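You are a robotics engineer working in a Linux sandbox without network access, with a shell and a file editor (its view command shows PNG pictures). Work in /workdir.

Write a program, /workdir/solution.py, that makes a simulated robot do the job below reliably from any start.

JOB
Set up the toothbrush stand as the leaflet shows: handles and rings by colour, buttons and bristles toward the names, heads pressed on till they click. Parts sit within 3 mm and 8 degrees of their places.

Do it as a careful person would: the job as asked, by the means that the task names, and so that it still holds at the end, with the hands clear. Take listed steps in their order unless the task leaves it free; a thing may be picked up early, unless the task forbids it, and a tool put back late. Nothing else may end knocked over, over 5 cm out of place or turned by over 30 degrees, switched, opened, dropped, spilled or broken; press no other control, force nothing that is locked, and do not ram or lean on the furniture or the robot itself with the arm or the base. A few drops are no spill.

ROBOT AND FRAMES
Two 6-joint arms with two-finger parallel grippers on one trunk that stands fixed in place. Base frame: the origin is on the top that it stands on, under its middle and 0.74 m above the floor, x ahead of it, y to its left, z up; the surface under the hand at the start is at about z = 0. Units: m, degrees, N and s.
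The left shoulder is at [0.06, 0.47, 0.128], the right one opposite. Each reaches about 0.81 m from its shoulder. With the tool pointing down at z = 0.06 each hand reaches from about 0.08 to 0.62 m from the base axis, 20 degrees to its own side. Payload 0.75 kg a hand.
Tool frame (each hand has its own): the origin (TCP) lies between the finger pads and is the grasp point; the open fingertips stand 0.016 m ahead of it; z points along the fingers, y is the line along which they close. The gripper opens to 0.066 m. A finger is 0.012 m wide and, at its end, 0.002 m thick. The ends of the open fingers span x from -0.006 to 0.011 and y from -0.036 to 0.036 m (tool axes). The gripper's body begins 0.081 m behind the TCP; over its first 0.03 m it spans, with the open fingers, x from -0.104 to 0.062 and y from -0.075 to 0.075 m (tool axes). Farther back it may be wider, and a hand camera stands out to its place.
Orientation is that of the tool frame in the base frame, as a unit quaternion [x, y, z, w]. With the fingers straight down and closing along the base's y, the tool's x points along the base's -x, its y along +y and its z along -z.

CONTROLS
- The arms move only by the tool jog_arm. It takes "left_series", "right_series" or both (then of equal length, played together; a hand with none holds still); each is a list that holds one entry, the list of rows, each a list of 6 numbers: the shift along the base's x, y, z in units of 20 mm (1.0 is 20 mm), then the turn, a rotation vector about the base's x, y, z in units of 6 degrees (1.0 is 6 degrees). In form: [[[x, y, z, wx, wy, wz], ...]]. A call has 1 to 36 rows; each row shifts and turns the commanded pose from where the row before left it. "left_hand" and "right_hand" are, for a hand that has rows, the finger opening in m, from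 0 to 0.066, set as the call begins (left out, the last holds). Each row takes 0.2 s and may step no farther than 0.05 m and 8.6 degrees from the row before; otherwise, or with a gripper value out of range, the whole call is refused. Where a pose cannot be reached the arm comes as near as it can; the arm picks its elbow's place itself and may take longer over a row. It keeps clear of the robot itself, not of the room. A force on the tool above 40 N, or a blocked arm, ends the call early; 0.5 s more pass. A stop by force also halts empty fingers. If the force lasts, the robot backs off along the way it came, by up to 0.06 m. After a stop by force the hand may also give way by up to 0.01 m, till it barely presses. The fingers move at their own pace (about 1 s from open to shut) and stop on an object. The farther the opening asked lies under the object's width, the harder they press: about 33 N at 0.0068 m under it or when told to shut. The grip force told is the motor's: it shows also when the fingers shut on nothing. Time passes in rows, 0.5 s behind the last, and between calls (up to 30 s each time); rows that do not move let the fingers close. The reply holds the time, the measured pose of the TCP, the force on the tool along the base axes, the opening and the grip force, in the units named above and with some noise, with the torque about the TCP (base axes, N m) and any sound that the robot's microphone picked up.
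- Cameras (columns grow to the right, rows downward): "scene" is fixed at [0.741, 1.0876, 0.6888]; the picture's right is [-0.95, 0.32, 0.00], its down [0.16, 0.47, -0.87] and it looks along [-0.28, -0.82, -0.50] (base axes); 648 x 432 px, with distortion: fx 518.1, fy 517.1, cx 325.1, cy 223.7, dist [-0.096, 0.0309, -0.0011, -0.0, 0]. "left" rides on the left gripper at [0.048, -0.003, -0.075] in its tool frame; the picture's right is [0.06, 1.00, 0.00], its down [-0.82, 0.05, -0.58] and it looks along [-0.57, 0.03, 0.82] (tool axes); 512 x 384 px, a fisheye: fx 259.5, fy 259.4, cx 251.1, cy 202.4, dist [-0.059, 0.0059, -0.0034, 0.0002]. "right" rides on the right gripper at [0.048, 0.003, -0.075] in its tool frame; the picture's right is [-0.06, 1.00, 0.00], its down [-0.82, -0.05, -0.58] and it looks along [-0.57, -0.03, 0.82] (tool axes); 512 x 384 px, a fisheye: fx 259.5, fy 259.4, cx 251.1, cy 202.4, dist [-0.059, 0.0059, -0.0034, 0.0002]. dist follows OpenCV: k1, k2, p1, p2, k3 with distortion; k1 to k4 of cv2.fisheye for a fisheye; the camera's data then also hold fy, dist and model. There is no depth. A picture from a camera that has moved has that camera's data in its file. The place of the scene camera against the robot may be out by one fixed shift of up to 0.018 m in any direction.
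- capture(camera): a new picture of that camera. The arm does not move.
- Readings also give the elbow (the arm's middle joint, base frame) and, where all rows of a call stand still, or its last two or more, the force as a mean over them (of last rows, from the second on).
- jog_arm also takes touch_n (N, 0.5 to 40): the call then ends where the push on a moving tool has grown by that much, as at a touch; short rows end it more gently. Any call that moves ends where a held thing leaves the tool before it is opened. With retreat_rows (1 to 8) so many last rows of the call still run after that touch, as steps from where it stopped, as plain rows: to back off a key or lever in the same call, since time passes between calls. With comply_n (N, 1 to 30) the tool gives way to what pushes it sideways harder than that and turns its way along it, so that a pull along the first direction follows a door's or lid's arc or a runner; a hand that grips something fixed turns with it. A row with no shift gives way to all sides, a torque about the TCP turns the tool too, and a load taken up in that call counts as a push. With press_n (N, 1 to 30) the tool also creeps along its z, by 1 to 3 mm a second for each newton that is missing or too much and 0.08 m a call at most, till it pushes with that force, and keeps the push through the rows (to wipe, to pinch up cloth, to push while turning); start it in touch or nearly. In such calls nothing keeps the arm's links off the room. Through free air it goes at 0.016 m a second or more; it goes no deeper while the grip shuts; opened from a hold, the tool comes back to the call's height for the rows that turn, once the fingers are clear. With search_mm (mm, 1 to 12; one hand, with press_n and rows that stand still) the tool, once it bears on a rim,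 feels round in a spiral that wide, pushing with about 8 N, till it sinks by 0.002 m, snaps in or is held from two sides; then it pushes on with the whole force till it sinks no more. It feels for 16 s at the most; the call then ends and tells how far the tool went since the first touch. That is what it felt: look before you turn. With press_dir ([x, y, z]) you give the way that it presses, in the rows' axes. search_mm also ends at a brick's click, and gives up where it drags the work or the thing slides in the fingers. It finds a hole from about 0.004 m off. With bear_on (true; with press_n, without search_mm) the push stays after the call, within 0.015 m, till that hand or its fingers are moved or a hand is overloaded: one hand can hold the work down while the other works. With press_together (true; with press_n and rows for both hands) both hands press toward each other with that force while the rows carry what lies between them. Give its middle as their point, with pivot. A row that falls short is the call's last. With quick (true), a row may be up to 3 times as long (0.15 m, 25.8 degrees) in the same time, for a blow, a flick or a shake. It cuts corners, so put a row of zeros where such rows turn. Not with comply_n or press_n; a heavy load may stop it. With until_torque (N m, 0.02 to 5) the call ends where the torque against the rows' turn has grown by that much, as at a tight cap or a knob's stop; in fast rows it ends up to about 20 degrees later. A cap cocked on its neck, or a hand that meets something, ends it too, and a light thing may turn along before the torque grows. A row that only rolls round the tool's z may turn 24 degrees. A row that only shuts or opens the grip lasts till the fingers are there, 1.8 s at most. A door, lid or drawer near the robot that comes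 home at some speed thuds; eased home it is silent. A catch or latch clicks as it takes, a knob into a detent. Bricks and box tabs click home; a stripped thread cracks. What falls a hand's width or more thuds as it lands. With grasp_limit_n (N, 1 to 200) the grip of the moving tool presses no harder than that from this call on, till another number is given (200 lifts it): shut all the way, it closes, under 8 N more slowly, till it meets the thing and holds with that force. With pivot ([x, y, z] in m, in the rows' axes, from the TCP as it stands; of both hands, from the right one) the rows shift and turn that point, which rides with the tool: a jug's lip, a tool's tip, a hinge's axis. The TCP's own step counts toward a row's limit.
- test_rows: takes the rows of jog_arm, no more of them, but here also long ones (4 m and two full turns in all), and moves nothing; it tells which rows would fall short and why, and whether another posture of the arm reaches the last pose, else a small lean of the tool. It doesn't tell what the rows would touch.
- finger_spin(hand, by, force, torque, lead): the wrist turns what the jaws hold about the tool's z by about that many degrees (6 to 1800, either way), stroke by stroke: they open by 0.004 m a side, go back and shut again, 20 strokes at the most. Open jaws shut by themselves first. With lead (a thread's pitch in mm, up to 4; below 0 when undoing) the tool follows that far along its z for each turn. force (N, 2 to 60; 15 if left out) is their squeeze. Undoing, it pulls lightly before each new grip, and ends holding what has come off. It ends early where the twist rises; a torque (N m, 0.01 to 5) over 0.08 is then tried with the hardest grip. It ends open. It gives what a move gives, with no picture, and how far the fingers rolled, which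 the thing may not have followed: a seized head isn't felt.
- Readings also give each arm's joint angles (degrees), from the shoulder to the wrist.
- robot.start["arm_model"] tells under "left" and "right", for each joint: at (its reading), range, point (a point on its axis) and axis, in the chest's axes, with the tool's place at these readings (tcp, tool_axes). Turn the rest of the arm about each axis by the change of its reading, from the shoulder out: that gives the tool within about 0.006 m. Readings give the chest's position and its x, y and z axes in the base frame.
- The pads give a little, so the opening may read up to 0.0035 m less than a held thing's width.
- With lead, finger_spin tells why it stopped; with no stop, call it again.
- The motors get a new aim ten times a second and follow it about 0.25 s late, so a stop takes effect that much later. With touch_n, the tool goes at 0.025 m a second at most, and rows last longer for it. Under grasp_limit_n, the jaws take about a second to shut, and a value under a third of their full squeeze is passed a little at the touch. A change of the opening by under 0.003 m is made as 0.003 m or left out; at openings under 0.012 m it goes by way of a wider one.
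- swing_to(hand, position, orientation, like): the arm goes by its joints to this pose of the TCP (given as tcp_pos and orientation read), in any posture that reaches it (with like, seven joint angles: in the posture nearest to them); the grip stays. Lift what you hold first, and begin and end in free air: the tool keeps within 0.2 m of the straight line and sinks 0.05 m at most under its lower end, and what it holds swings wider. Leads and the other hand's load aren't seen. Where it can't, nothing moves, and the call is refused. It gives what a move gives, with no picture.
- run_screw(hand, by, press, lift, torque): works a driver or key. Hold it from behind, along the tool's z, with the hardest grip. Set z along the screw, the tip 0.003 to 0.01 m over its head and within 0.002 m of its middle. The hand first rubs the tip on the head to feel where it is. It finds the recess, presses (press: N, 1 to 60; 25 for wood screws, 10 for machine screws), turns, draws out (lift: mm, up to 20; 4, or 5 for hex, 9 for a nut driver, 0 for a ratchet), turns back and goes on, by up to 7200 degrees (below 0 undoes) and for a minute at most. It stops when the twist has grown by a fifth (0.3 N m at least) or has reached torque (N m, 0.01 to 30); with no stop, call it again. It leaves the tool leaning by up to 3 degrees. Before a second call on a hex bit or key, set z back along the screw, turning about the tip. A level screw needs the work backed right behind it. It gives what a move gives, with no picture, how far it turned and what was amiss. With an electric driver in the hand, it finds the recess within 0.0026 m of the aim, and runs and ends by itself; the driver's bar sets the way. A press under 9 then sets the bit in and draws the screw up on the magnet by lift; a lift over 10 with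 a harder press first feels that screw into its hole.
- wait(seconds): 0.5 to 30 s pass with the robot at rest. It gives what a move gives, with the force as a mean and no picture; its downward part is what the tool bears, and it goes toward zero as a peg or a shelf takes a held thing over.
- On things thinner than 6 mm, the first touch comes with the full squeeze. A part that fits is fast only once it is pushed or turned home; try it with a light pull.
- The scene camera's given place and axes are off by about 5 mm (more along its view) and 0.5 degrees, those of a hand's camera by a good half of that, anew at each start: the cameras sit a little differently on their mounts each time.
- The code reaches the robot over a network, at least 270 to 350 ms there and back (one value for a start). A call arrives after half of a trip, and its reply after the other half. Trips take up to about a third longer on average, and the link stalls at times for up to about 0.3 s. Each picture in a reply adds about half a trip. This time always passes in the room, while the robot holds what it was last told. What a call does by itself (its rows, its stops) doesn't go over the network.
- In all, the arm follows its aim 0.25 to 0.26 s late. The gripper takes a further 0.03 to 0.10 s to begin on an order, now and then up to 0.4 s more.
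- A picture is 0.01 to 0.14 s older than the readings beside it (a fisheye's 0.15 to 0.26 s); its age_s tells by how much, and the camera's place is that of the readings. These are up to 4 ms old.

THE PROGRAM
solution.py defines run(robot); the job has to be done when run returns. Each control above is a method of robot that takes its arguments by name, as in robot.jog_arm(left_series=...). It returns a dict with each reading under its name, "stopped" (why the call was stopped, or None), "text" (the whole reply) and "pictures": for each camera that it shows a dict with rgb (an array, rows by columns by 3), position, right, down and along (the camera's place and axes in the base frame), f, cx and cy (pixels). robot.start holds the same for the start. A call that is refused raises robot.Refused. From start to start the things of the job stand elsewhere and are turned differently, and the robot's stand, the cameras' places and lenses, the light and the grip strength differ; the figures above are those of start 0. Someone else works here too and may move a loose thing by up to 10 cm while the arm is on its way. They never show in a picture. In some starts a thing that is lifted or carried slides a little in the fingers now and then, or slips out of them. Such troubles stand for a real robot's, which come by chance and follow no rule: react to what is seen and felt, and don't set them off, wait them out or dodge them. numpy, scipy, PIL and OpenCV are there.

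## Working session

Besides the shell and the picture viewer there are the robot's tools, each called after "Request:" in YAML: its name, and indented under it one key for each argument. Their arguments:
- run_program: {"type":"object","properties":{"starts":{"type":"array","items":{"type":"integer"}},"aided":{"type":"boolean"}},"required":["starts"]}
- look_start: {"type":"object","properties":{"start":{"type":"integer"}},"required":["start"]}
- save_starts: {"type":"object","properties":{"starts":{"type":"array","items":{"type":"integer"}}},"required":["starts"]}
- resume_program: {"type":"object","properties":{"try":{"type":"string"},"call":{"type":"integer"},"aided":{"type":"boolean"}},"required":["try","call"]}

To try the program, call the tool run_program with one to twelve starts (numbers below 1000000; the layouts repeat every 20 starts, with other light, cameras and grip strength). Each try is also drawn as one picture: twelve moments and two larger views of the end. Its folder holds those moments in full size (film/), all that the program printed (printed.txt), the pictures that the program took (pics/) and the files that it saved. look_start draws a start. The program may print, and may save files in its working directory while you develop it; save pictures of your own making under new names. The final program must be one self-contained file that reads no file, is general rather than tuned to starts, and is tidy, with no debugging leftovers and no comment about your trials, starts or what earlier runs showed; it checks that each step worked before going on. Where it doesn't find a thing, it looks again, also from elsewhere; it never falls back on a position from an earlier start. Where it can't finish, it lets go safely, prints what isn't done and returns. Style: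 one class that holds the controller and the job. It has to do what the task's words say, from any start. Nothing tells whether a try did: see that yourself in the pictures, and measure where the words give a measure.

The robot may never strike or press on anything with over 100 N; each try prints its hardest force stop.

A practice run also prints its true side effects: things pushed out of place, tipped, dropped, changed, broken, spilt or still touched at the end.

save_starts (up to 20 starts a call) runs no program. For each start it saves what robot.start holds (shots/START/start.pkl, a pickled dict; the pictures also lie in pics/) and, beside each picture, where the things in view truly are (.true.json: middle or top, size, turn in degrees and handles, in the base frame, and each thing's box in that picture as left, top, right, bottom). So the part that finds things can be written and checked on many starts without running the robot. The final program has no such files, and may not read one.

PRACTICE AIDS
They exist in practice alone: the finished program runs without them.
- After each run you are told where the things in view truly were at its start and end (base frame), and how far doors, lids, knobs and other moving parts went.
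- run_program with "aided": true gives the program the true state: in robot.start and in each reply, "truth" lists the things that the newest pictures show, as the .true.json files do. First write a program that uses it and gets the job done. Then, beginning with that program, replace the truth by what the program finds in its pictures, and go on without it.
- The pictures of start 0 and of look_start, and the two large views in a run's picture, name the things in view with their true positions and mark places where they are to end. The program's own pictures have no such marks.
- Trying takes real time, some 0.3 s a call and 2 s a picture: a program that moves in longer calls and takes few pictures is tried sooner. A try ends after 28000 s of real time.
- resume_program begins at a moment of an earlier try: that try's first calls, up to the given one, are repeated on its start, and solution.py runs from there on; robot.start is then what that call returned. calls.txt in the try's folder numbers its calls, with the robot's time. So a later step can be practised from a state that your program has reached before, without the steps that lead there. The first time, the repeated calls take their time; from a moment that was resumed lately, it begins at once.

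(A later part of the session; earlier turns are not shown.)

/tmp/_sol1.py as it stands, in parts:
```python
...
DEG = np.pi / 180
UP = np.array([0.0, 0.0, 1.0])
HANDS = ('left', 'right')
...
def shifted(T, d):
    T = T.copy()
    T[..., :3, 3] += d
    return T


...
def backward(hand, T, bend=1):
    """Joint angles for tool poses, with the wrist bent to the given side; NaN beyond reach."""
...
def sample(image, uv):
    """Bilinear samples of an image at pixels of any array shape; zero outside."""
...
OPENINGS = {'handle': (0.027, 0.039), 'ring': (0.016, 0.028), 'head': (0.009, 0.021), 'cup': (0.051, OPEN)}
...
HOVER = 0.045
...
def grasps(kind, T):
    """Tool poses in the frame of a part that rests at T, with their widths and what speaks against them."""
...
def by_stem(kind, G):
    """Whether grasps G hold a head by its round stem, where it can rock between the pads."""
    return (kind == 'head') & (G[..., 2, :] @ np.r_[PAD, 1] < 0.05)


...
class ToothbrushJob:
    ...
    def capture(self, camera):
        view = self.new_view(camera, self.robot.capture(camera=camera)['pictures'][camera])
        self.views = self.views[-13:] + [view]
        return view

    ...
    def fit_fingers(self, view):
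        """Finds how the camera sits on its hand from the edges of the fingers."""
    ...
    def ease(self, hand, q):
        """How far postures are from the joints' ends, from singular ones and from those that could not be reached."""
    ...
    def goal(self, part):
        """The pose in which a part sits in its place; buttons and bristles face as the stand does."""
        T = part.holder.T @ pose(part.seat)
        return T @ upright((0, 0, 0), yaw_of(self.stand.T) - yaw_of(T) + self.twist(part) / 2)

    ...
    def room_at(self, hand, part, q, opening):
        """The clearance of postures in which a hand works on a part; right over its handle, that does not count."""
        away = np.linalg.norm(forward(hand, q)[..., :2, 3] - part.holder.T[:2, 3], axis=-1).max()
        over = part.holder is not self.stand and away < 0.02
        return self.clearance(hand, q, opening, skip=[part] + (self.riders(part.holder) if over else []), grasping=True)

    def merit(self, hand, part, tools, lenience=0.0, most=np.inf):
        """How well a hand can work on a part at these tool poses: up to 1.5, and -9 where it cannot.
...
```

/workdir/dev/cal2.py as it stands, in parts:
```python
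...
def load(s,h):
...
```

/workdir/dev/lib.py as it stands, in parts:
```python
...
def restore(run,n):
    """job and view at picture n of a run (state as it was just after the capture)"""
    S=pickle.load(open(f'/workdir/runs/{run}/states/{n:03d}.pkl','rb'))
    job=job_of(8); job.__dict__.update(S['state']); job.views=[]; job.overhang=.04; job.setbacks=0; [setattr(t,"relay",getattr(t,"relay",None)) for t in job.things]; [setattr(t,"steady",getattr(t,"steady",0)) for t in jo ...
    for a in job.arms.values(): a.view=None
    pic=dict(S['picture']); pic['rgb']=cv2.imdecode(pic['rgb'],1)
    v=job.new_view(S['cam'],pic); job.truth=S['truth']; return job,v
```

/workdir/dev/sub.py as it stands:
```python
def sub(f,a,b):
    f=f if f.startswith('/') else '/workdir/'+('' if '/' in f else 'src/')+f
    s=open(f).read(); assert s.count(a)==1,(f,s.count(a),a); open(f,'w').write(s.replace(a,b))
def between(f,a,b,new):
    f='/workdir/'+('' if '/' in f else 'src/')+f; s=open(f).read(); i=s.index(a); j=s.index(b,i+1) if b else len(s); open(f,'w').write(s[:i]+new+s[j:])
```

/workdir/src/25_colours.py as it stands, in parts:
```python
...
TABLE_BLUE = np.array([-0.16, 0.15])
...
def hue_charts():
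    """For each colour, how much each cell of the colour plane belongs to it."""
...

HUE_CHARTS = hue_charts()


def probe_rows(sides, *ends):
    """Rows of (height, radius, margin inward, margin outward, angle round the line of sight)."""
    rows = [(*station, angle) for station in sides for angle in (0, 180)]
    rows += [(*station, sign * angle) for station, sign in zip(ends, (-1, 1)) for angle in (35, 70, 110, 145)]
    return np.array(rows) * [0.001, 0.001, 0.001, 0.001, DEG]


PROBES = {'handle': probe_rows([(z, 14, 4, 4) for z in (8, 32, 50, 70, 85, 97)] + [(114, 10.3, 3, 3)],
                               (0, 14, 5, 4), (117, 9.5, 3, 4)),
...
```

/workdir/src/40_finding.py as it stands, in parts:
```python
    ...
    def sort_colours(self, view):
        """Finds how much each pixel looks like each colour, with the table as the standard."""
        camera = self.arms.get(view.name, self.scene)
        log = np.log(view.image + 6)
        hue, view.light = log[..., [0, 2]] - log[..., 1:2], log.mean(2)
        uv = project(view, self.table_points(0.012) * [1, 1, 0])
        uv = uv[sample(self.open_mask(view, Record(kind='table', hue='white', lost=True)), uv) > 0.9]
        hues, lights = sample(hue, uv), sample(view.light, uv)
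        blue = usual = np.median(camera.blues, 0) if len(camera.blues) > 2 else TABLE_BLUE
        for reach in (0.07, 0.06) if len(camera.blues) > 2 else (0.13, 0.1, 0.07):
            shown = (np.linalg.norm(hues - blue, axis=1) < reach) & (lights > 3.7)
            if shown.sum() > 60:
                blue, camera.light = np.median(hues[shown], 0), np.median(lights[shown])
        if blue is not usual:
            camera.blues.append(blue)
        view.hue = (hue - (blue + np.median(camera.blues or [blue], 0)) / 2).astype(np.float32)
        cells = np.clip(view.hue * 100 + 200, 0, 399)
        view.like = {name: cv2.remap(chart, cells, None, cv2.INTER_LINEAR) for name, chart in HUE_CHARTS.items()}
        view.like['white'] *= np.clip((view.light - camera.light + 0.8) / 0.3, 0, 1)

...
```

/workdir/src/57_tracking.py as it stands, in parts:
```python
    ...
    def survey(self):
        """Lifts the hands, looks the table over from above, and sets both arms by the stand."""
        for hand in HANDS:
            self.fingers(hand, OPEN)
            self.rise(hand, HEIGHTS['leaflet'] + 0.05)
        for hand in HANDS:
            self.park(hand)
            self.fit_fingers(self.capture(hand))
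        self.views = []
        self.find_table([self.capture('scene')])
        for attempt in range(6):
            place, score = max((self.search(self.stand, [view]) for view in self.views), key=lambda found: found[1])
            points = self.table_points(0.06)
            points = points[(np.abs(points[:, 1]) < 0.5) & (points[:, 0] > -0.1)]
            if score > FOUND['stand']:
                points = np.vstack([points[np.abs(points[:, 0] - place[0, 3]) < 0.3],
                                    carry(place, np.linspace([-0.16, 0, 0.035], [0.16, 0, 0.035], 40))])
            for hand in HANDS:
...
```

View /tmp/v.png

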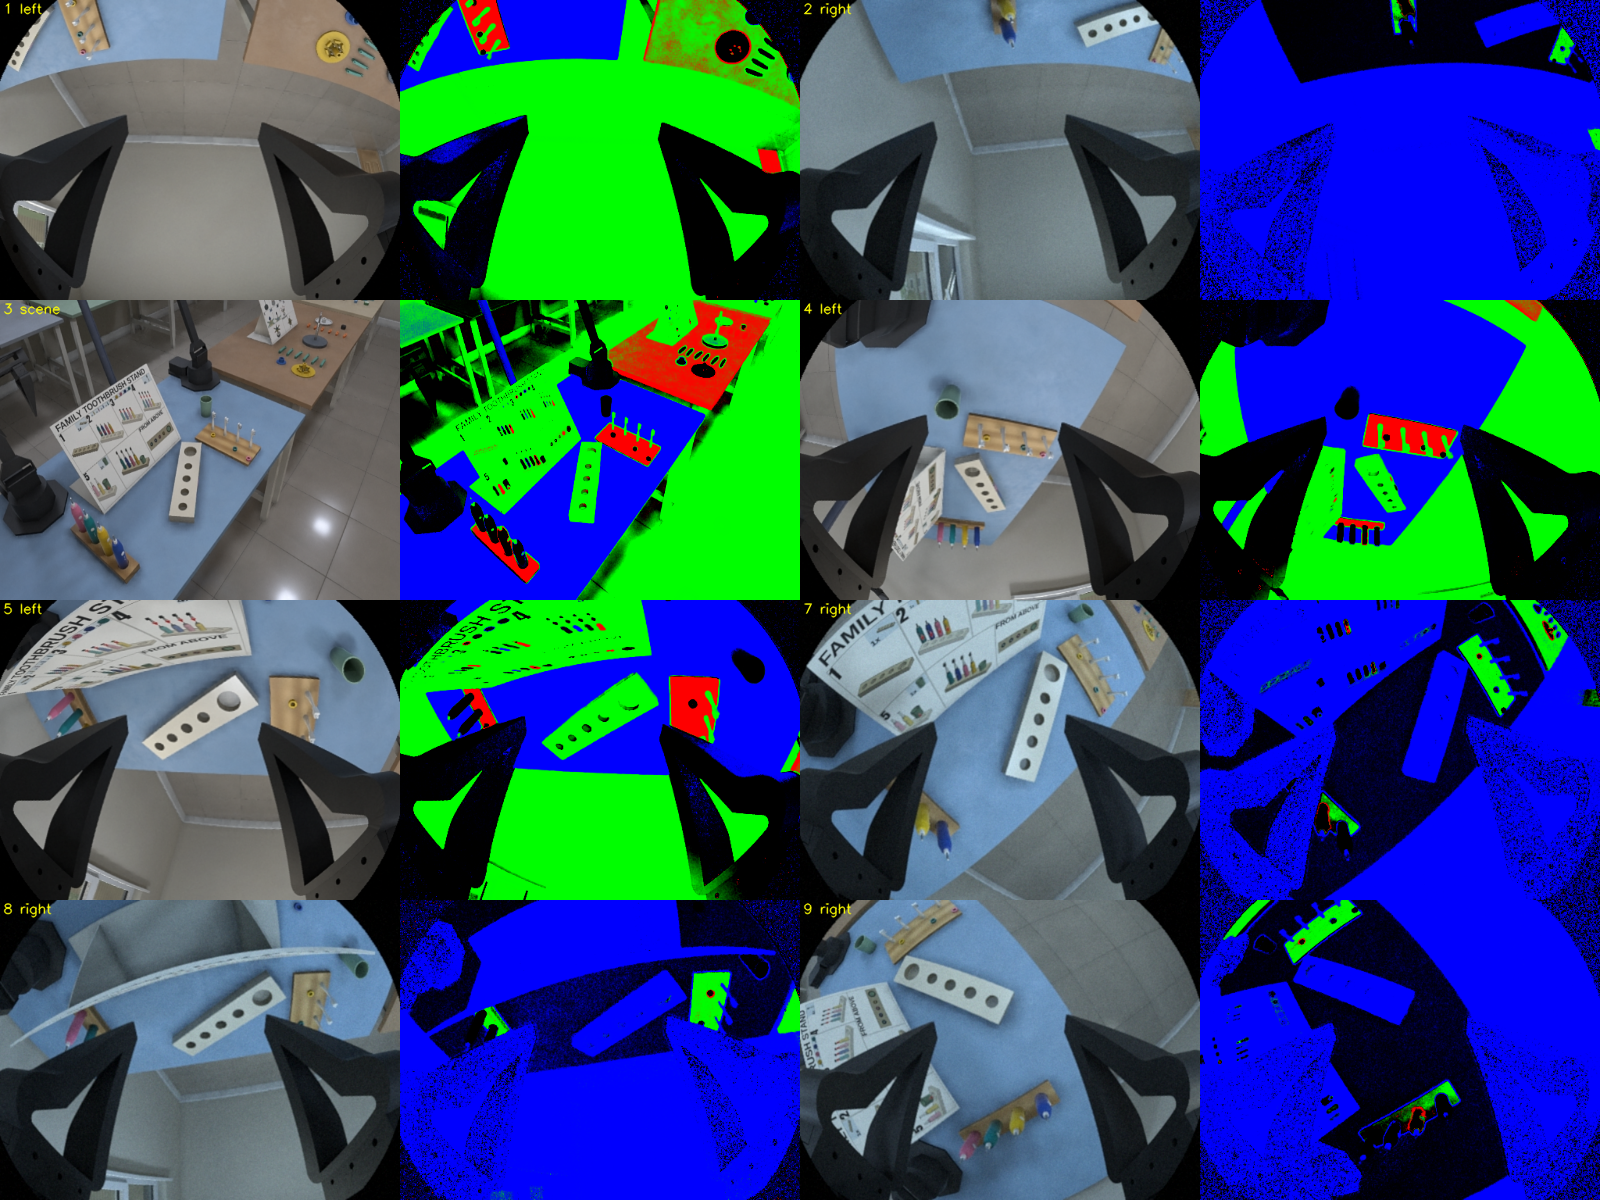

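Request:
save_starts:
  starts: [1000,1001,1002,1003,1004,1005,1006,1007,1008,1009,1010,1011,1012,1013,1014,1015,1016,1017,1018,1019]

```text
shots/1000: start.pkl, pics/000_scene.true.json, pics/000_right.true.json, pics/000_left.true.json
shots/1001: start.pkl, pics/000_scene.true.json, pics/000_right.true.json, pics/000_left.true.json
shots/1002: start.pkl, pics/000_scene.true.json, pics/000_right.true.json, pics/000_left.true.json
shots/1003: start.pkl, pics/000_scene.true.json, pics/000_right.true.json, pics/000_left.true.json
shots/1004: start.pkl, pics/000_scene.true.json, pics/000_right.true.json, pics/000_left.true.json
shots/1005: start.pkl, pics/000_scene.true.json, pics/000_right.true.json, pics/000_left.true.json
shots/1006: start.pkl, pics/000_scene.true.json, pics/000_right.true.json, pics/000_left.true.json
shots/1007: start.pkl, pics/000_scene.true.json, pics/000_right.true.json, pics/000_left.true.json
shots/1008: start.pkl, pics/000_scene.true.json, pics/000_right.true.json, pics/000_left.true.json
shots/1009: start.pkl, pics/000_scene.true.json, pics/000_right.true.json, pics/000_left.true.json
shots/1010: start.pkl, pics/000_scene.true.json, pics/000_right.true.json, pics/000_left.true.json
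shots/1011: start.pkl, pics/000_scene.true.json, pics/000_right.true.json, pics/000_left.true.json
shots/1012: start.pkl, pics/000_scene.true.json, pics/000_right.true.json, pics/000_left.true.json
shots/1013: start.pkl, pics/000_scene.true.json, pics/000_right.true.json, pics/000_left.true.json
shots/1014: start.pkl, pics/000_scene.true.json, pics/000_right.true.json, pics/000_left.true.json
shots/1015: start.pkl, pics/000_scene.true.json, pics/000_right.true.json, pics/000_left.true.json
shots/1016: start.pkl, pics/000_scene.true.json, pics/000_right.true.json, pics/000_left.true.json
shots/1017: start.pkl, pics/000_scene.true.json, pics/000_right.true.json, pics/000_left.true.json
shots/1018: start.pkl, pics/000_scene.true.json, pics/000_right.true.json, pics/000_left.true.json
shots/1019: start.pkl, pics/000_scene.true.json, pics/000_right.true.json, pics/000_left.true.json
```

```bash
cd /workdir; ls shots | tr '\n' ' '; sed -n 200,275p src/30_filter.py
```

```text
0 1 10 1000 1001 1002 1003 1004 1005 1006 1007 1008 1009 1010 1011 1012 1013 1014 1015 1016 1017 1018 1019 11 12 13 14 15 16 17 18 19 2 3 4 40 41 42 43 44 45 46 47 48 49 5 50 51 52 53 54 55 56 57 58 59 6 7 8 9         slope[:, arm.slot][:, MOUNT] = np.kron(np.eye(2), tool[:3, :3])
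        return slope

    def seeming_slope(self, view, thing):
        """How the pose in which a view shows a thing changes with the state."""
        camera = self.aim_view(view)
        return self.thing_slope(thing) - lever(self.where(thing)[:3, 3] - view.T[:3, 3]) @ camera

    def seeming_doubt(self, view, thing):
        slope = self.seeming_slope(view, thing)
        return slope @ self.covariance @ slope.T

    # ------------------------------------------------------------ readings and pictures

    def read_pose(self, hand):
        return pose(self.reading[hand + '_tcp_pos'], Rotation.from_quat(self.reading[hand + '_orientation']).as_matrix())

    def read_joints(self, hand):
        q = np.array(self.reading[hand + '_joint angles'])[[0, 1, 3, 4, 5, 6]] * JOINT_SIGNS[hand] * DEG
        weight = np.array([1e4] * 3 + [1e3] * 3)
        A = np.vstack([jacobian(hand, q) * weight[:, None], 2e3 * np.eye(6)])
        miss = np.r_[gap(forward(hand, q), self.read_pose(hand)) * weight, np.zeros(6)]
        return q + np.linalg.lstsq(A, miss, rcond=None)[0]

    def take_reading(self, reply):
        self.reading = reply
        clicked = any(sound in str(reply.get('heard')) for sound in ('snap', 'click'))
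        for hand, arm in self.arms.items():
            arm.q, arm.opening = self.read_joints(hand), reply[hand + '_gripper_width']
            head = arm.load
            if clicked and head and head.kind == 'head' and not head.clicked and self.engaged(head, 0.015):
                head.clicked, head.rest = True, self.where(head)

    @staticmethod
    def given_pose(picture):
        axes = np.array([picture['right'], picture['down'], picture['along']], float).T
        return pose(picture['position'], Rotation.from_matrix(axes).as_matrix())

    def capture(self, camera):
        view = self.new_view(camera, self.robot.capture(camera=camera)['pictures'][camera])
        self.views = self.views[-13:] + [view]
        return view

    def new_view(self, camera, picture):
        view = Record(name=camera, image=np.asarray(picture['rgb'], np.float32), given=self.given_pose(picture),
                      focal=np.array([picture['f'], picture.get('fy', picture['f'])]),
                      centre=np.array([picture['cx'], picture['cy']]), fisheye=picture.get('model') == 'fisheye',
                      dist=np.array(picture.get('dist', np.zeros(5)), float), veto=False)
        if camera in self.arms:
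            arm = self.arms[camera]
            arm.q = joints_near(camera, view.given @ inverse(arm.mount), arm.q, 0.01)
            kept = 0 if arm.pictured is None else np.exp(-np.linalg.norm(arm.q - arm.pictured) / 0.4 - 0.02)
            wander = np.arange(len(self.covariance))[arm.slot][WANDER]
            arm.error[WANDER] *= kept
            self.covariance[wander, :] *= kept
            self.covariance[:, wander] *= kept
            self.covariance[wander, wander] += (1 - kept ** 2) * WANDER_SPREAD ** 2
            arm.pictured = arm.q
            arm.view = view
        view.stances = {hand: (arm.q, arm.opening) for hand, arm in self.arms.items()}
        self.aim_view(view)
        height, width = view.image.shape[:2]
        view.grid = rays(view, np.stack(np.meshgrid(np.arange(1.5, width, 4), np.arange(1.5, height, 4)), -1)) @ view.T[:3, :3]
        self.mask_robot(view)
        self.sort_colours(view)
        return view

    def hand_mask(self, view, opening):
        """Pixels of a hand's camera that show its fingers or nothing."""
        rim = (cv2.blur(view.image.max(2), (5, 5)) < 12).astype(np.uint8)
        labels = cv2.connectedComponents(rim)[1]
        mask = rim * np.isin(labels, labels[[0, 0, -1, -1], [0, -1, 0, -1]])
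        tool = view.T @ inverse(self.mount(view.name))
        for hull in FINGER_HULLS:
            for side in (-1, 1):
                self.draw_hull(mask, view, carry(tool, (hull + [0, opening / 2, 0]) * [1, side, 1]))
```

```bash
cd /workdir && cat > dev/camstats.py <<'EOF'
import pickle,glob,cv2,numpy as np,sys,os
def stats(rgb):
    im=np.asarray(rgb,np.float32); log=np.log(im+6); hue=log[...,[0,2]]-log[...,1:2]; L=log.mean(2)
    hb=cv2.blur(hue,(5,5)); ok=L>3.7; H=hb[ok][::97]
    crowd=(np.linalg.norm(H[:,None]-H,axis=-1)<.03).mean(1); wide=H[crowd>.02]
    if not len(wide): return None
    b=wide[(wide@[-1,1]).argmax()]
    for _ in range(3): b=np.median(H[np.linalg.norm(H-b,axis=1)<.06],0)
    m=cv2.erode(((np.linalg.norm(hb-b,axis=2)<.06)&ok).astype(np.uint8),np.ones((7,7)))>0
    g=np.hypot(*np.gradient(L)); g2=np.hypot(*np.gradient(cv2.GaussianBlur(L,(0,0),2))); e=(g2>.08)&(g2>=cv2.dilate(g2,np.ones((3,3))))
    return [*b,np.median(L[m]),(hue-hb)[m].std(),np.median(cv2.dilate(g,np.ones((3,3)))[e]/g2[e]),(im.min(2)>250).mean(),m.mean()]
rows={}
for d in glob.glob('/workdir/shots/*'):
    S=pickle.load(open(d+'/start.pkl','rb'))
    for c,p in S['pictures'].items(): rows[(int(d.split('/')[-1]),c[0])]=stats(p['rgb'])
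for d in glob.glob('/workdir/runs/*'):
    if os.path.exists(d+'/states/009.pkl') and 'survey' in open(d+'/trace.txt').read(100):
        for n in (3,5,8):
            S=pickle.load(open(d+'/states/%03d.pkl'%n,'rb')); rgb=S['picture']['rgb']; rgb=cv2.imdecode(rgb,1) if rgb.ndim<3 else rgb
            rows[(int(d.split('start')[-1]),S['cam'][0].upper())]=stats(rgb)
rows={k:v for k,v in rows.items() if v and v[-1]>.02 and v[0]<-.02}; K=list(rows); A=np.array(list(rows.values()))
print(len(A))
for j,n in enumerate(['r/g','b/g','light','noise','sharp','clip']):
    o=np.argsort(A[:,j]); print(n,'mean %.3f sd %.3f'%(A[:,j].mean(),A[:,j].std()),'low',['%d%s %.3f'%(*K[i],A[i,j]) for i in o[:5]],'high',['%d%s %.3f'%(*K[i],A[i,j]) for i in o[-5:]])
EOF
python3 dev/camstats.py 2>/dev/null
```

```text
305
r/g mean -0.150 sd 0.038 low ['189R -0.317', '40s -0.274', '6l -0.260', '155S -0.250', '1r -0.247'] high ['60R -0.069', '12l -0.066', '151R -0.062', '151S -0.048', '59l -0.047']
b/g mean 0.143 sd 0.035 low ['151S 0.045', '59l 0.062', '151R 0.062', '128S 0.063', '14r 0.069'] high ['60S 0.221', '6l 0.231', '68L 0.232', '1r 0.237', '189R 0.247']
light mean 4.961 sd 0.158 low ['1015s 4.443', '105S 4.451', '155L 4.518', '155S 4.574', '11s 4.577'] high ['59s 5.294', '4l 5.302', '2l 5.310', '177R 5.322', '59l 5.453']
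noise mean 0.007 sd 0.003 low ['2r 0.003', '20R 0.003', '42l 0.003', '59l 0.003', '1006l 0.003'] high ['8l 0.014', '4s 0.014', '83S 0.015', '28S 0.015', '11s 0.015']
sharp mean 3.028 sd 0.451 low ['68R 2.047', '1000l 2.146', '0r 2.159', '47r 2.175', '4r 2.175'] high ['14s 4.019', '45s 4.030', '153S 4.103', '1010s 4.127', '105S 4.220']
clip mean 0.001 sd 0.003 low ['3r 0.000', '3l 0.000', '56s 0.000', '56r 0.000', '1009s 0.000'] high ['155S 0.016', '177R 0.019', '112R 0.020', '155R 0.022', '105L 0.030']
```

```bash
cd /workdir && python3 - <<'EOF'
exec(open('/workdir/dev/sub.py').read())
between('40_finding.py','''        hues, lights = sample(hue, uv)''','''        view.hue = ''','''        uv = uv[sample(view.light, uv) > 3.7]
        hues, lights = sample(hue, uv), sample(view.light, uv)
        blue = usual = np.median(camera.blues or [TABLE_BLUE], 0)
        guess = usual if len(camera.blues) > 2 else bluest_area(hues)
        for reach in (0.07, 0.06):
            shown = np.linalg.norm(hues - guess, axis=1) < reach
            if shown.sum() > 60:
                blue = guess = np.median(hues[shown], 0)
                camera.light = np.median(lights[shown])
        if blue is not usual:
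            camera.blues.append(blue)
''')
sub('25_colours.py','''HUE_CHARTS = hue_charts()

''','''HUE_CHARTS = hue_charts()


def bluest_area(hues):
    """The bluest hue that many of these samples share: the table's, whatever the camera's colour cast."""
    hues = hues[::len(hues) // 1000 + 1]
    crowd = (np.linalg.norm(hues[:, None] - hues, axis=-1) < 0.04).sum(1)
    common = hues[(crowd > 0.08 * len(hues) + 20) & (np.linalg.norm(hues - TABLE_BLUE, axis=1) < 0.35)]
    return max(common, key=TABLE_BLUE.dot, default=TABLE_BLUE)

''')
EOF
cat > /tmp/twb.py <<'EOF'
exec(open('/workdir/dev/lib.py').read())
for d in sorted(glob.glob('/workdir/runs/0[2-9]*')):
    run=d.split('/')[-1]
    if os.path.exists(d+'/states/012.pkl') and 'survey' in open(d+'/trace.txt').read(100):
        out={}
        for n in range(1,10):
            job,v=restore(run,n); c=job.arms.get(v.name,job.scene); c.blues=[]; job.sort_colours(v)
            out.setdefault(v.name[0],[]).append(c.blues[0] if c.blues else [9,9])
        print(run,*['%s %.2f %.2f ±%.3f'%(k,*np.median(b,0),np.abs(b-np.median(b,0)).max()) for k,b in out.items()],flush=True)
EOF
OMP_NUM_THREADS=1 python3 /tmp/twb.py
```

```text
020_start60 l -0.14 0.16 ±0.002 r -0.07 0.12 ±0.004 s -0.23 0.22 ±0.000
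020_start68 l -0.18 0.24 ±0.011 r -0.20 0.20 ±0.009 s -0.20 0.21 ±0.000
022_start69 l -0.12 0.11 ±0.049 r -0.17 0.16 ±0.028 s -0.16 0.14 ±0.000
022_start88 l -0.18 0.12 ±0.016 r -0.17 0.13 ±0.019 s -0.16 0.12 ±0.000
023_start82 l -0.12 0.09 ±9.117 r -0.21 0.09 ±0.273 s -0.11 0.09 ±0.000
023_start83 l -0.16 0.14 ±0.005 r -0.15 0.15 ±0.006 s -0.17 0.20 ±0.000
023_start85 l -0.14 0.11 ±0.003 r -0.09 0.07 ±0.005 s -0.13 0.12 ±0.000
023_start92 l -0.14 0.15 ±0.004 r -0.10 0.18 ±0.004 s -0.13 0.21 ±0.000
024_start85 l -0.14 0.11 ±0.002 r -0.09 0.07 ±0.005 s -0.13 0.12 ±0.000
024_start92 l -0.14 0.15 ±0.005 r -0.10 0.18 ±0.003 s -0.13 0.21 ±0.000
025_start101 l -0.15 0.13 ±0.008 r -0.16 0.15 ±0.008 s -0.16 0.15 ±0.000
025_start104 l -0.18 0.14 ±0.237 r -0.16 0.13 ±0.239 s -0.16 0.15 ±0.000
025_start105 l -0.08 0.07 ±0.052 r -0.03 0.07 ±0.045 s -0.08 0.06 ±0.000
025_start112 l -0.13 0.12 ±0.020 r -0.13 0.14 ±0.014 s -0.12 0.12 ±0.000
026_start121 l -0.15 0.16 ±0.023 r -0.15 0.14 ±0.017 s -0.17 0.19 ±0.000
026_start123 l -0.13 0.16 ±0.010 r -0.11 0.14 ±0.003 s -0.14 0.16 ±0.000
026_start128 l -0.14 0.12 ±0.010 r -0.16 0.14 ±0.019 s -0.12 0.06 ±0.000
026_start131 l -0.15 0.17 ±0.008 r -0.11 0.13 ±0.003 s -0.09 0.15 ±0.000
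027_start126 l -0.11 0.12 ±0.236 r -0.15 0.15 ±0.244 s -0.19 0.17 ±0.000
027_start127 l -0.12 0.16 ±0.018 r -0.12 0.14 ±0.006 s -0.14 0.17 ±0.000
027_start129 l -0.16 0.15 ±0.024 r -0.16 0.17 ±0.009 s -0.17 0.16 ±0.000
027_start130 l -0.17 0.17 ±0.022 r -0.15 0.14 ±0.008 s -0.17 0.16 ±0.000
028_start133 l -0.14 0.16 ±0.007 r -0.11 0.15 ±0.008 s -0.16 0.19 ±0.000
028_start149 l -0.15 0.13 ±0.022 r -0.18 0.16 ±0.009 s -0.19 0.18 ±0.000
029_start151 l -0.14 0.10 ±0.010 r -0.06 0.06 ±0.004 s -0.05 0.05 ±0.000
029_start153 l -0.18 0.19 ±0.018 r -0.20 0.18 ±0.008 s -0.19 0.16 ±0.000
029_start154 l -0.23 0.20 ±0.010 r -0.15 0.15 ±0.007 s -0.17 0.17 ±0.000
029_start155 l -0.21 0.20 ±0.012 r -0.19 0.19 ±0.019 s -0.26 0.21 ±0.000
029_start156 l -0.15 0.15 ±0.010 r -0.15 0.13 ±0.006 s -0.16 0.18 ±0.000
029_start157 l -0.10 0.13 ±0.020 r -0.18 0.17 ±0.005 s -0.15 0.17 ±0.000
030_start161 l -0.12 0.13 ±0.010 r -0.14 0.17 ±0.012 s -0.11 0.13 ±0.000
030_start169 l -0.12 0.12 ±0.007 r -0.10 0.13 ±0.005 s -0.10 0.12 ±0.000
030_start171 l -0.16 0.16 ±0.003 r -0.19 0.20 ±0.006 s -0.14 0.17 ±0.000
030_start177 l -0.13 0.14 ±0.007 r -0.14 0.16 ±0.006 s -0.14 0.15 ±0.000
030_start178 l -0.10 0.08 ±0.019 r -0.15 0.12 ±0.010 s -0.14 0.11 ±0.000
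030_start179 l -0.14 0.18 ±0.024 r -0.15 0.19 ±0.004 s -0.13 0.17 ±0.000
040_start189 l -0.19 0.17 ±0.023 r -0.31 0.25 ±0.009 s -0.19 0.20 ±0.000
040_start190 l -0.20 0.18 ±0.018 r -0.20 0.18 ±0.003 s -0.17 0.14 ±0.000
040_start193 l -0.17 0.16 ±0.025 r -0.14 0.14 ±0.017 s -0.15 0.13 ±0.000
040_start200 l -0.12 0.11 ±0.019 r -0.17 0.14 ±0.003 s -0.15 0.13 ±0.000
```

```bash
cd /workdir && for s in 193 200 190; do echo == $s; grep -n "SETBACK\|plan head\|TOPPLE\|touched\|rake\|find head" runs/040_start$s/trace.txt | awk '/plan head/{f=1} f' | cut -c1-130 | awk -F'SETBACK' '{k=$2; sub(/^ [0-9]+/,"",k)} k==""||k!=p{print} {p=k}' | head -34; done
```

```text
== 193
335:   plan head0 left relay [0.35 0.1 ] pitch 10 w 0.011 worth 0.87
342:   plan head0* left relay [0.37 0.1 ] pitch 11 w None worth 0.53
343:   TOPPLE
349:   touched [-5.1 -1.1]
351:   touched [-4.1  0.1]
357:SETBACK 478 something is not where it was
360:   find head0 True 1 score 0.84 [0.394 0.111 0.007] e[4,-1,-10]y64t90/79
365:   plan head0 left relay [0.24 0.37] pitch 60 w 0.0105 worth -1.07
372:   plan head0* left relay [0.21 0.38] pitch 61 w None worth -0.08
378:   touched [1.1 0.1]
393:   plan head0 left relay [0.34 0.1 ] pitch 10 w 0.011 worth 0.83
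400:   plan head0* left relay [0.36 0.1 ] pitch 10 w None worth 0.54
406:   touched [1.4 0.1]
413:   plan head0 right final pitch 50 w 0.011 worth 1.31
420:   plan head0* right final pitch 50 w None worth 1.16
467:SETBACK 625 no way to handle the head
608:   plan head3 left relay [ 0.35 -0.07] pitch 20 w 0.011 worth 0.95
615:   plan head3* left relay [0.35 0.1 ] pitch 18 w None worth 0.54
620:   touched [ 0.7 -1.3]
622:   touched [ 1.6 -0.5]
629:   plan head3 right final pitch 40 w 0.011 worth 1.04
636:   plan head3* right final pitch 41 w None worth 1.10
683:SETBACK 837 no way to handle the head
== 200
359:   plan head0 left relay [0.37 0.07] pitch 10 w 0.011 worth 0.97
366:   plan head0* left relay [0.38 0.06] pitch 12 w None worth 0.70
367:   TOPPLE
372:   touched [-4.  -0.8]
379:SETBACK 500 something is not where it was
382:   find head0 True 1 score 0.86 [0.4   0.071 0.007] e[12,-2,-1]y56t90/91
387:   plan head0 left relay [0.36 0.45] pitch 60 w 0.0105 worth -0.81
394:   plan head0* left relay [0.36 0.44] pitch 61 w None worth 0.10
400:   touched [1.2 0.2]
412:   plan head0 left final pitch 60 w 0.011 worth 1.28
419:   plan head0* left final pitch 60 w None worth 1.18
452:   plan head1 left relay [0.38 0.03] pitch 10 w 0.011 worth 1.15
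459:   plan head1* left relay [0.38 0.03] pitch 11 w None worth 0.70
464:   touched [ 1.2 -0.3]
471:   plan head1 right final pitch 20 w 0.011 worth 1.45
478:   plan head1* right final pitch 19 w None worth 1.10
512:   plan head2 left relay [0.38 0.02] pitch 10 w 0.011 worth 1.18
519:   plan head2* left relay [0.38 0.03] pitch 10 w None worth 0.70
520:   TOPPLE
525:   touched [-3.9  0. ]
532:   find head2 True 2 score 0.82 [0.393 0.014 0.007] e[11,-5,-3]y138t90/93
534:   plan head2 left relay [0.402 0.022] pitch 90 w 0.0105 worth -0.23
541:   plan head2* left relay [0.416 0.043] pitch 91 w None worth 1.00
548:   touched [39.4 41.5]
555:   plan head2 left relay [0.38 0.03] pitch 60 w 0.0105 worth -0.78
562:   plan head2* left relay [0.38 0.03] pitch 61 w None worth 0.10
568:   touched [ 0.3 -0.6]
580:   plan head2 right final pitch 20 w 0.011 worth 1.45
587:   plan head2* right final pitch 20 w None worth 1.10
618:   plan head3 left relay [0.38 0.04] pitch 10 w 0.011 worth 1.15
625:   plan head3* left relay [0.38 0.03] pitch 9 w None worth 0.70
626:   TOPPLE
631:   touched [-4.3  0.1]
637:SETBACK 881 something is not where it was
== 190
365:   plan head0 left final pitch 60 w 0.011 worth 1.18
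372:   plan head0* left final pitch 61 w None worth 1.05
409:   plan head1 left final pitch 40 w 0.011 worth 1.24
416:   plan head1* left final pitch 38 w None worth 1.09
449:   plan head2 left final pitch 30 w 0.011 worth 1.40
456:   plan head2* left final pitch 28 w None worth 1.10
488:   plan head3 left final pitch 20 w 0.011 worth 1.45
495:   plan head3* left final pitch 18 w None worth 1.10
611:   plan head2 left final pitch 30 w 0.011 worth 1.40
617:   plan head2* left final pitch 28 w None worth 1.10
```

```bash
cd /workdir && python3 - <<'EOF'
exec(open('/workdir/dev/sub.py').read())
sub('57_tracking.py','''            self.fit_fingers(self.capture(hand))
        self.views = []
''','''            self.fit_fingers(self.capture(hand))
            self.arms[hand].blues, self.views = [], []
''')
EOF
sed -n 460,470p runs/040_start193/trace.txt | cut -c1-200; grep "plan head" runs/029_start153/trace.txt; cat > /tmp/t193.py <<'EOF'
exec(open('/workdir/dev/lib.py').read())
job,v=restore('040_start193',int(sys.argv[1]))
print(job.arms['right'].error[:6]/DEG, job.arms['right'].barred)
for h in job.heads[1:]:
    print(h.holder.name)
    G,w,a=grasps('head',np.eye(4)); top=~by_stem('head',G)
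    tools=job.goal(h)@G
    for hand in HANDS:
        q=backward(hand,tools); qa=backward(hand,shifted(tools,HOVER*UP)); e=job.ease(hand,q); ea=job.ease(hand,qa); m=job.merit(hand,h,tools)
        print(hand,'stem ok',(m[~top]>0).sum())
        for i in np.flatnonzero(top&(e>-.1)):
            print('  ',hand,round(np.arccos(np.clip(-G[i,2,2],-1,1))/DEG*(-1 if G[i,2,0]>0 else 1)),(q[i]/DEG).round(),(qa[i]/DEG).round(),'ease %.0f %.0f'%(e[i]/DEG,ea[i]/DEG),job.room_at(hand,h,np.array([q[i],qa[i]]),OPENINGS['head']).round(3),m[i].round(2))
EOF
OMP_NUM_THREADS=1 python3 /tmp/t193.py $(sed -n 440,467p runs/040_start193/trace.txt | grep -o '#[0-9]*' | tail -1 | tr -d '#')
```

```text
   #189 l boar:F head1:H(0.00,0.00)e[10,-6,-14]y-9t8/0 head2:F head3:F head2:+1~2.0 head3:+3~2.0
   face_head 0.08 e[10,-6,-14]y-19t8/0
   #190 l boar:F head1:H(0.00,0.00)e[10,-6,-14]y-19t8/0 head2:F head3:F head2:+0~2.0 head3:+0~2.0
   face_head 0.05 e[10,-6,-14]y-9t8/0
   #191 l boar:F cup:F head1:T(0.09,0.98,0.35,13,-1)e[10,-6,-14]y-9t8/0 head2:F head3:F
   face_head 0.05 e[10,-6,-14]y-9t8/0
   in_place head1 False [ 380.4 -140.6    8.2  -18.9] 0 e[10,-6,-14]y-9t8/0
SETBACK 625 no way to handle the head
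625 [1626s] recover
625 [1626s] bring head1
625 [1626s] study head1
   plan head0 left relay [ 0.34 -0.1 ] pitch 30 w 0.011 worth 0.90
   plan head0* left relay [0.51 0.09] pitch 32 w None worth 0.56
   plan head0 right final pitch 50 w 0.011 worth 1.29
   plan head0* right final pitch 49 w None worth 1.10
   plan head1 left relay [ 0.34 -0.08] pitch 30 w 0.011 worth 0.90
   plan head1* left relay [ 0.35 -0.09] pitch 29 w None worth 0.52
   plan head1 right final pitch 20 w 0.011 worth 1.45
   plan head1* right final pitch 21 w None worth 1.10
   plan head2 left relay [ 0.35 -0.03] pitch 10 w 0.011 worth 0.95
   plan head2* left relay [ 0.34 -0.02] pitch 11 w None worth 0.50
   plan head2 right final pitch 10 w 0.011 worth 1.50
   plan head2* right final pitch 9 w None worth 1.10
   plan head3 left relay [ 0.34 -0.03] pitch 10 w 0.011 worth 0.97
   plan head3* left relay [0.35 0.1 ] pitch 10 w None worth 0.54
   plan head3 right final pitch 40 w 0.011 worth 1.30
   plan head3* right final pitch 42 w None worth 1.10
[ 0.9434  0.6097 -0.7925 -2.6342  0.9578  0.8971] []
pink handle
left stem ok 0
right stem ok 57
   right -60 [ 56.   9. 103. -69.  41. -90.] [  56.    6.   98.  -61.   45. -101.] ease 26 30 [0.028 0.045] 1.5
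   right -50 [  54.    9.   96.  -48.   45. -111.] [  54.    8.   90.  -43.   51. -118.] ease 30 36 [0.027 0.046] 1.5
   right -40 [  51.   12.   88.  -32.   53. -126.] [  51.   11.   80.  -29.   60. -131.] ease 38 37 [0.027 0.046] 1.5
   right -30 [  49.   15.   78.  -20.   64. -136.] [  49.   16.   69.  -19.   72. -139.] ease 32 29 [0.027 0.046] 1.5
   right -20 [  46.   21.   66.  -12.   76. -143.] [  46.   22.   56.  -12.   86. -145.] ease 25 23 [0.027 0.047] 1.5
   right -10 [  44.   28.   52.   -6.   91. -147.] [  44.   32.   37.   -6.  102. -148.] ease 21 14 [0.027 0.047] 1.5
   right 0 [  42.   40.   32.   -0.  108. -149.] [42. nan nan nan nan nan] ease 8 -57 [ 0.027 -1.   ] -9.0
   right 0 [ 41.  43.  25.  -0. 111.  31.] [41. nan nan nan nan nan] ease 2 -57 [ 0.028 -1.   ] -9.0
   right 10 [44. 30. 49. -5. 92. 33.] [ 44.  35.  32.  -6. 105.  31.] ease 26 9 [0.027 0.047] 1.36
   right 20 [ 46.  22.  64. -12.  77.  36.] [ 46.  24.  53. -11.  87.  34.] ease 41 30 [0.027 0.047] 1.5
   right 30 [ 48.  16.  76. -20.  65.  43.] [ 48.  17.  67. -19.  73.  40.] ease 49 44 [0.027 0.046] 1.5
   right 40 [ 51.  12.  86. -31.  54.  53.] [ 51.  12.  78. -29.  61.  48.] ease 39 46 [0.027 0.046] 1.5
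   right 50 [ 53.  10.  95. -47.  45.  68.] [ 53.   8.  88. -42.  51.  60.] ease 30 36 [0.027 0.046] 1.5
   right 60 [ 55.   9. 102. -68.  41.  88.] [ 55.   6.  96. -60.  45.  77.] ease 27 30 [0.028 0.045] 1.5
   right 70 [ 57.   9. 108. -89.  43. 109.] [ 57.   6. 103. -81.  44.  97.] ease 28 29 [0.028 0.045] 1.5
   right 80 [  58.   11.  112. -107.   50.  126.] [  58.    7.  108. -100.   48.  116.] ease 35 33 [0.028 0.044] 1.5
blue handle
left stem ok 0
right stem ok 77
   right -60 [ 49.   2. 112. -71.  35. -91.] [  49.   -1.  106.  -61.   38. -104.] ease 20 24 [0.054 0.09 ] 1.5
   right -50 [  47.    3.  104.  -47.   39. -115.] [  47.    1.   98.  -40.   45. -123.] ease 24 30 [0.054 0.092] 1.5
   right -40 [  45.    5.   96.  -29.   48. -131.] [  45.    4.   89.  -26.   55. -136.] ease 33 32 [0.054 0.092] 1.5
   right -30 [  43.    9.   87.  -18.   59. -142.] [  43.    9.   78.  -17.   67. -145.] ease 26 23 [0.055 0.092] 1.5
   right -20 [  40.   15.   76.  -10.   72. -148.] [  40.   15.   66.  -10.   81. -150.] ease 20 18 [0.056 0.093] 1.5
   right -10 [  38.   21.   64.   -5.   86. -152.] [  38.   23.   52.   -5.   96. -153.] ease 16 15 [0.056 0.094] 1.5
   right 0 [  36.   30.   49.    0.  101. -154.] [  36.   35.   30.    0.  114. -154.] ease 14 6 [0.057 0.089] 1.24
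   right 10 [  35.   43.   26.    5.  120. -154.] [35. nan nan nan nan nan] ease 0 -57 [ 0.04 -1.  ] -9.0
   right 0 [ 36.  32.  46.   0. 102.  26.] [ 36.  39.  24.   0. 117.  26.] ease 18 0 [0.057 0.08 ] 1.05
   right 10 [38. 23. 61. -5. 87. 27.] [38. 25. 49. -5. 97. 26.] ease 33 23 [0.056 0.094] 1.5
   right 20 [ 40.  16.  74. -10.  73.  31.] [ 40.  16.  64. -10.  82.  29.] ease 47 38 [0.056 0.093] 1.5
   right 30 [ 42.  10.  85. -18.  60.  37.] [ 42.  10.  76. -16.  68.  34.] ease 45 52 [0.055 0.092] 1.5
   right 40 [ 45.   6.  95. -29.  49.  47.] [ 45.   5.  87. -26.  56.  43.] ease 34 41 [0.054 0.092] 1.5
   right 50 [ 47.   3. 103. -46.  39.  64.] [ 47.   1.  96. -39.  46.  55.] ease 25 31 [0.054 0.092] 1.5
   right 60 [ 49.   2. 110. -69.  35.  87.] [ 49.  -1. 105. -59.  39.  74.] ease 20 24 [0.055 0.091] 1.5
   right 70 [ 51.   3. 116. -95.  37. 112.] [ 51.  -1. 111. -84.  37.  98.] ease 22 23 [0.054 0.078] 1.5
   right 80 [  52.    5.  121. -115.   46.  132.] [  52.    1.  117. -106.   42.  120.] ease 31 28 [0.042 0.06 ] 1.5
teal handle
left stem ok 0
right stem ok 95
   right -60 [ 41.  -3. 118. -72.  28. -93.] [  41.   -6.  112.  -58.   32. -109.] ease 13 17 [0.053 0.091] 1.5
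   right -50 [  40.   -2.  111.  -43.   33. -122.] [  40.   -4.  104.  -36.   40. -131.] ease 18 25 [0.054 0.091] 1.5
   right -40 [  38.    0.  103.  -25.   43. -140.] [  38.   -1.   95.  -22.   51. -144.] ease 28 24 [0.054 0.091] 1.5
   right -30 [  36.    4.   93.  -15.   56. -149.] [  36.    4.   85.  -14.   64. -152.] ease 19 16 [0.054 0.091] 1.5
   right -20 [  34.   10.   83.   -8.   69. -155.] [  34.   10.   74.   -8.   78. -156.] ease 13 12 [0.055 0.092] 1.49
   right -10 [  32.   16.   71.   -4.   83. -158.] [  32.   18.   61.   -4.   92. -159.] ease 10 9 [0.056 0.093] 1.38
   right 0 [  30.   24.   58.    0.   97. -160.] [  30.   27.   45.    0.  108. -160.] ease 8 8 [0.057 0.094] 1.33
   right 10 [  29.   34.   42.    3.  113. -160.] [29. nan nan nan nan nan] ease 7 -57 [ 0.04 -1.  ] -9.0
   right -10 [ 29.  36.  39.   3. 114.  19.] [29. nan nan nan nan nan] ease 6 -57 [ 0.04 -1.  ] -9.0
   right 0 [30. 26. 56.  0. 98. 20.] [ 30.  29.  41.   0. 109.  20.] ease 22 10 [0.057 0.094] 1.44
   right 10 [32. 18. 69. -4. 84. 21.] [32. 19. 58. -4. 93. 21.] ease 36 27 [0.056 0.093] 1.5
   right 20 [33. 11. 81. -8. 70. 25.] [33. 11. 72. -8. 79. 23.] ease 50 41 [0.055 0.092] 1.5
   right 30 [ 35.   5.  91. -15.  57.  30.] [ 35.   5.  83. -13.  65.  28.] ease 42 50 [0.054 0.091] 1.5
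   right 40 [ 37.   1. 101. -25.  44.  39.] [ 37.  -0.  94. -22.  52.  35.] ease 29 37 [0.054 0.091] 1.5
   right 50 [ 39.  -2. 109. -42.  34.  56.] [ 39.  -4. 103. -35.  40.  47.] ease 19 25 [0.054 0.091] 1.5
   right 60 [ 41.  -3. 117. -70.  28.  84.] [ 41.  -6. 111. -56.  32.  69.] ease 13 17 [0.054 0.091] 1.5
   right 70 [  43.   -3.  123. -102.   31.  116.] [ 43.  -7. 118. -87.  30.  99.] ease 16 15 [0.053 0.091] 1.5
   right 80 [  44.   -0.  128. -125.   41.  139.] [  44.   -5.  124. -114.   36.  126.] ease 26 21 [0.052 0.076] 1.5
```

```bash
cd /workdir && grep -n "find head" runs/040_start193/trace.txt | head -12| cut -c1-150; grep -n -o "#[0-9]* .\|head1:[A-Z][^ ]*" runs/040_start193/trace.txt | awk -F: '$1<460' | cut -d: -f2- | tr '\n' ' ' | grep -o "#[0-9]* . head1[^#]*" | tr '\n' ' ' | cut -c1-1800; echo; sed -n 436,452p runs/040_start193/trace.txt | cut -c1-200; grep -n "SETBACK" runs/040_start193/trace.txt | head -5; sed -n 594,608p runs/040_start193/trace.txt | cut -c1-200
```

```text
14:   find head0 True 7 score 0.79 [0.436 0.241 0.012] e[-2,-2,0]y9
15:   find head1 True 7 score 0.77 [0.557 0.247 0.012] e[0,-1,0]y-2
16:   find head2 True 7 score 0.76 [0.377 0.239 0.012] e[0,-1,0]y8
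17:   find head3 True 7 score 0.76 [0.498 0.247 0.012] e[1,0,0]y-13
30:   find head0 True 7 score 0.80 [0.439 0.242 0.012] e[2,-2,0]y12
31:   find head1 True 7 score 0.79 [0.561 0.248 0.012] e[3,0,0]y6
32:   find head2 True 7 score 0.79 [0.562 0.248 0.012] e[4,0,0]y-2
33:   find head3 True 7 score 0.78 [0.501 0.246 0.012] e[3,0,0]y-6
360:   find head0 True 1 score 0.84 [0.394 0.111 0.007] e[4,-1,-10]y64t90/79
#70 l head1:T  #71 l head1:T  #72 l head1:T  #73 l head1:T  #74 l head1:T  #81 l head1:T  #82 l head1:T  #83 l head1:T  #84 l head1:T  #85 l head1:T  #184 l head1:F(0.56,0.99,0.93,38,23)e[10,1,-14]y1t8/0  #185 l head1:T(0.43,0.32,0.56,27,-1)e[10,1,-14]y1t8/0  #186 l head1:T(0.23,0.59,0.42,22,-1)e[10,1,-14]y1t8/0  #187 l head1:H(0.28,0.29)e[10,-5,-14]y1t8/0  #188 l head1:H(0.00,0.00)e[10,-6,-14]y-19t8/0  

      597 touch F8 aside [1.1 2.1] above 6.0 lean 1.2 yaw -1.3 miss [0.9 2.  6.2] [-1.3, 0.1, 9.1] 0.0099
      598 touch F12 aside [0.9 1. ] above 5.5 lean 1.2 yaw -1.4 miss [0.8 0.9 6.6] [2.9, 4.0, 12.8] 0.0099
      599 touch F16 aside [1.1 1.1] above 4.6 lean 1.2 yaw -1.5 miss [0.9 1.  6.1] [-2.2, -4.7, 12.1] 0.0099
      600 touch F20 aside [0.7 1.2] above 4.3 lean 1.1 yaw -1.5 miss [0.5 1.2 6.3] [0.5, 2.0, 16.4] 0.0099
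   TEXT 601 ['heard: snap']
      601 touch F24 aside [-0.   0.4] above -1.6 lean 0.9 yaw -0.6 miss [-0.2  0.4  0.4] [-2.1, -3.3, 12.3] 0.0099
      602 touch F0 aside [-0.   0.5] above -1.5 lean 0.9 yaw -0.5 miss [-0.   0.1  0.2] [-0.6, 0.1, -0.6] 0.0099
602 [1567s] let_go head0*   yhand
   #182 r boar:F head0:F
605 [1573s] study head0
   #183 r stan:F(0.54,1.00,1.00,131,0)e[0,0,0]y-0 leaf:T boar:F bloc:F head0:F(0.79,0.61)e[0,-1,-1]y-1 head0:-1~2.0
   in_place head0 True [ 0.2 -1.5  1.2 -0.2] 3 e[0,-1,-1]y-1
607 [1579s] put_aside head0
607 [1579s] bring head1
607 [1579s] study head1
   #184 l boar:F head1:F(0.56,0.99,0.93,38,23)e[10,1,-14]y1t8/0 head2:T head3:T
   #185 l boar:F head1:T(0.43,0.32,0.56,27,-1)e[10,1,-14]y1t8/0 head2:T head3:T
357:SETBACK 478 something is not where it was
467:SETBACK 625 no way to handle the head
489:SETBACK 650 no way to handle the head
511:SETBACK 675 no way to handle the head
531:SETBACK 692 no way to handle the head
731 [1911s] recover
731 [1911s] bring head2
731 [1911s] study head2
   in_place head2 False [ 428.7 -127.6    0.2   -9.3] 3 e[0,-1,-1]y0
SETBACK 731 no way to handle the head
731 [1911s] recover
731 [1911s] bring head2
731 [1911s] study head2
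   in_place head2 False [ 428.7 -127.6    0.2   -9.3] 3 e[0,-1,-1]y0
SETBACK 731 no way to handle the head
731 [1912s] put_aside head2
731 [1912s] bring head3
731 [1912s] study head3
   in_place head3 False [ 471.4 -127.1    0.3   -9.4] 3 e[0,-1,-1]y0
   plan head3 left relay [ 0.35 -0.07] pitch 20 w 0.011 worth 0.95
```

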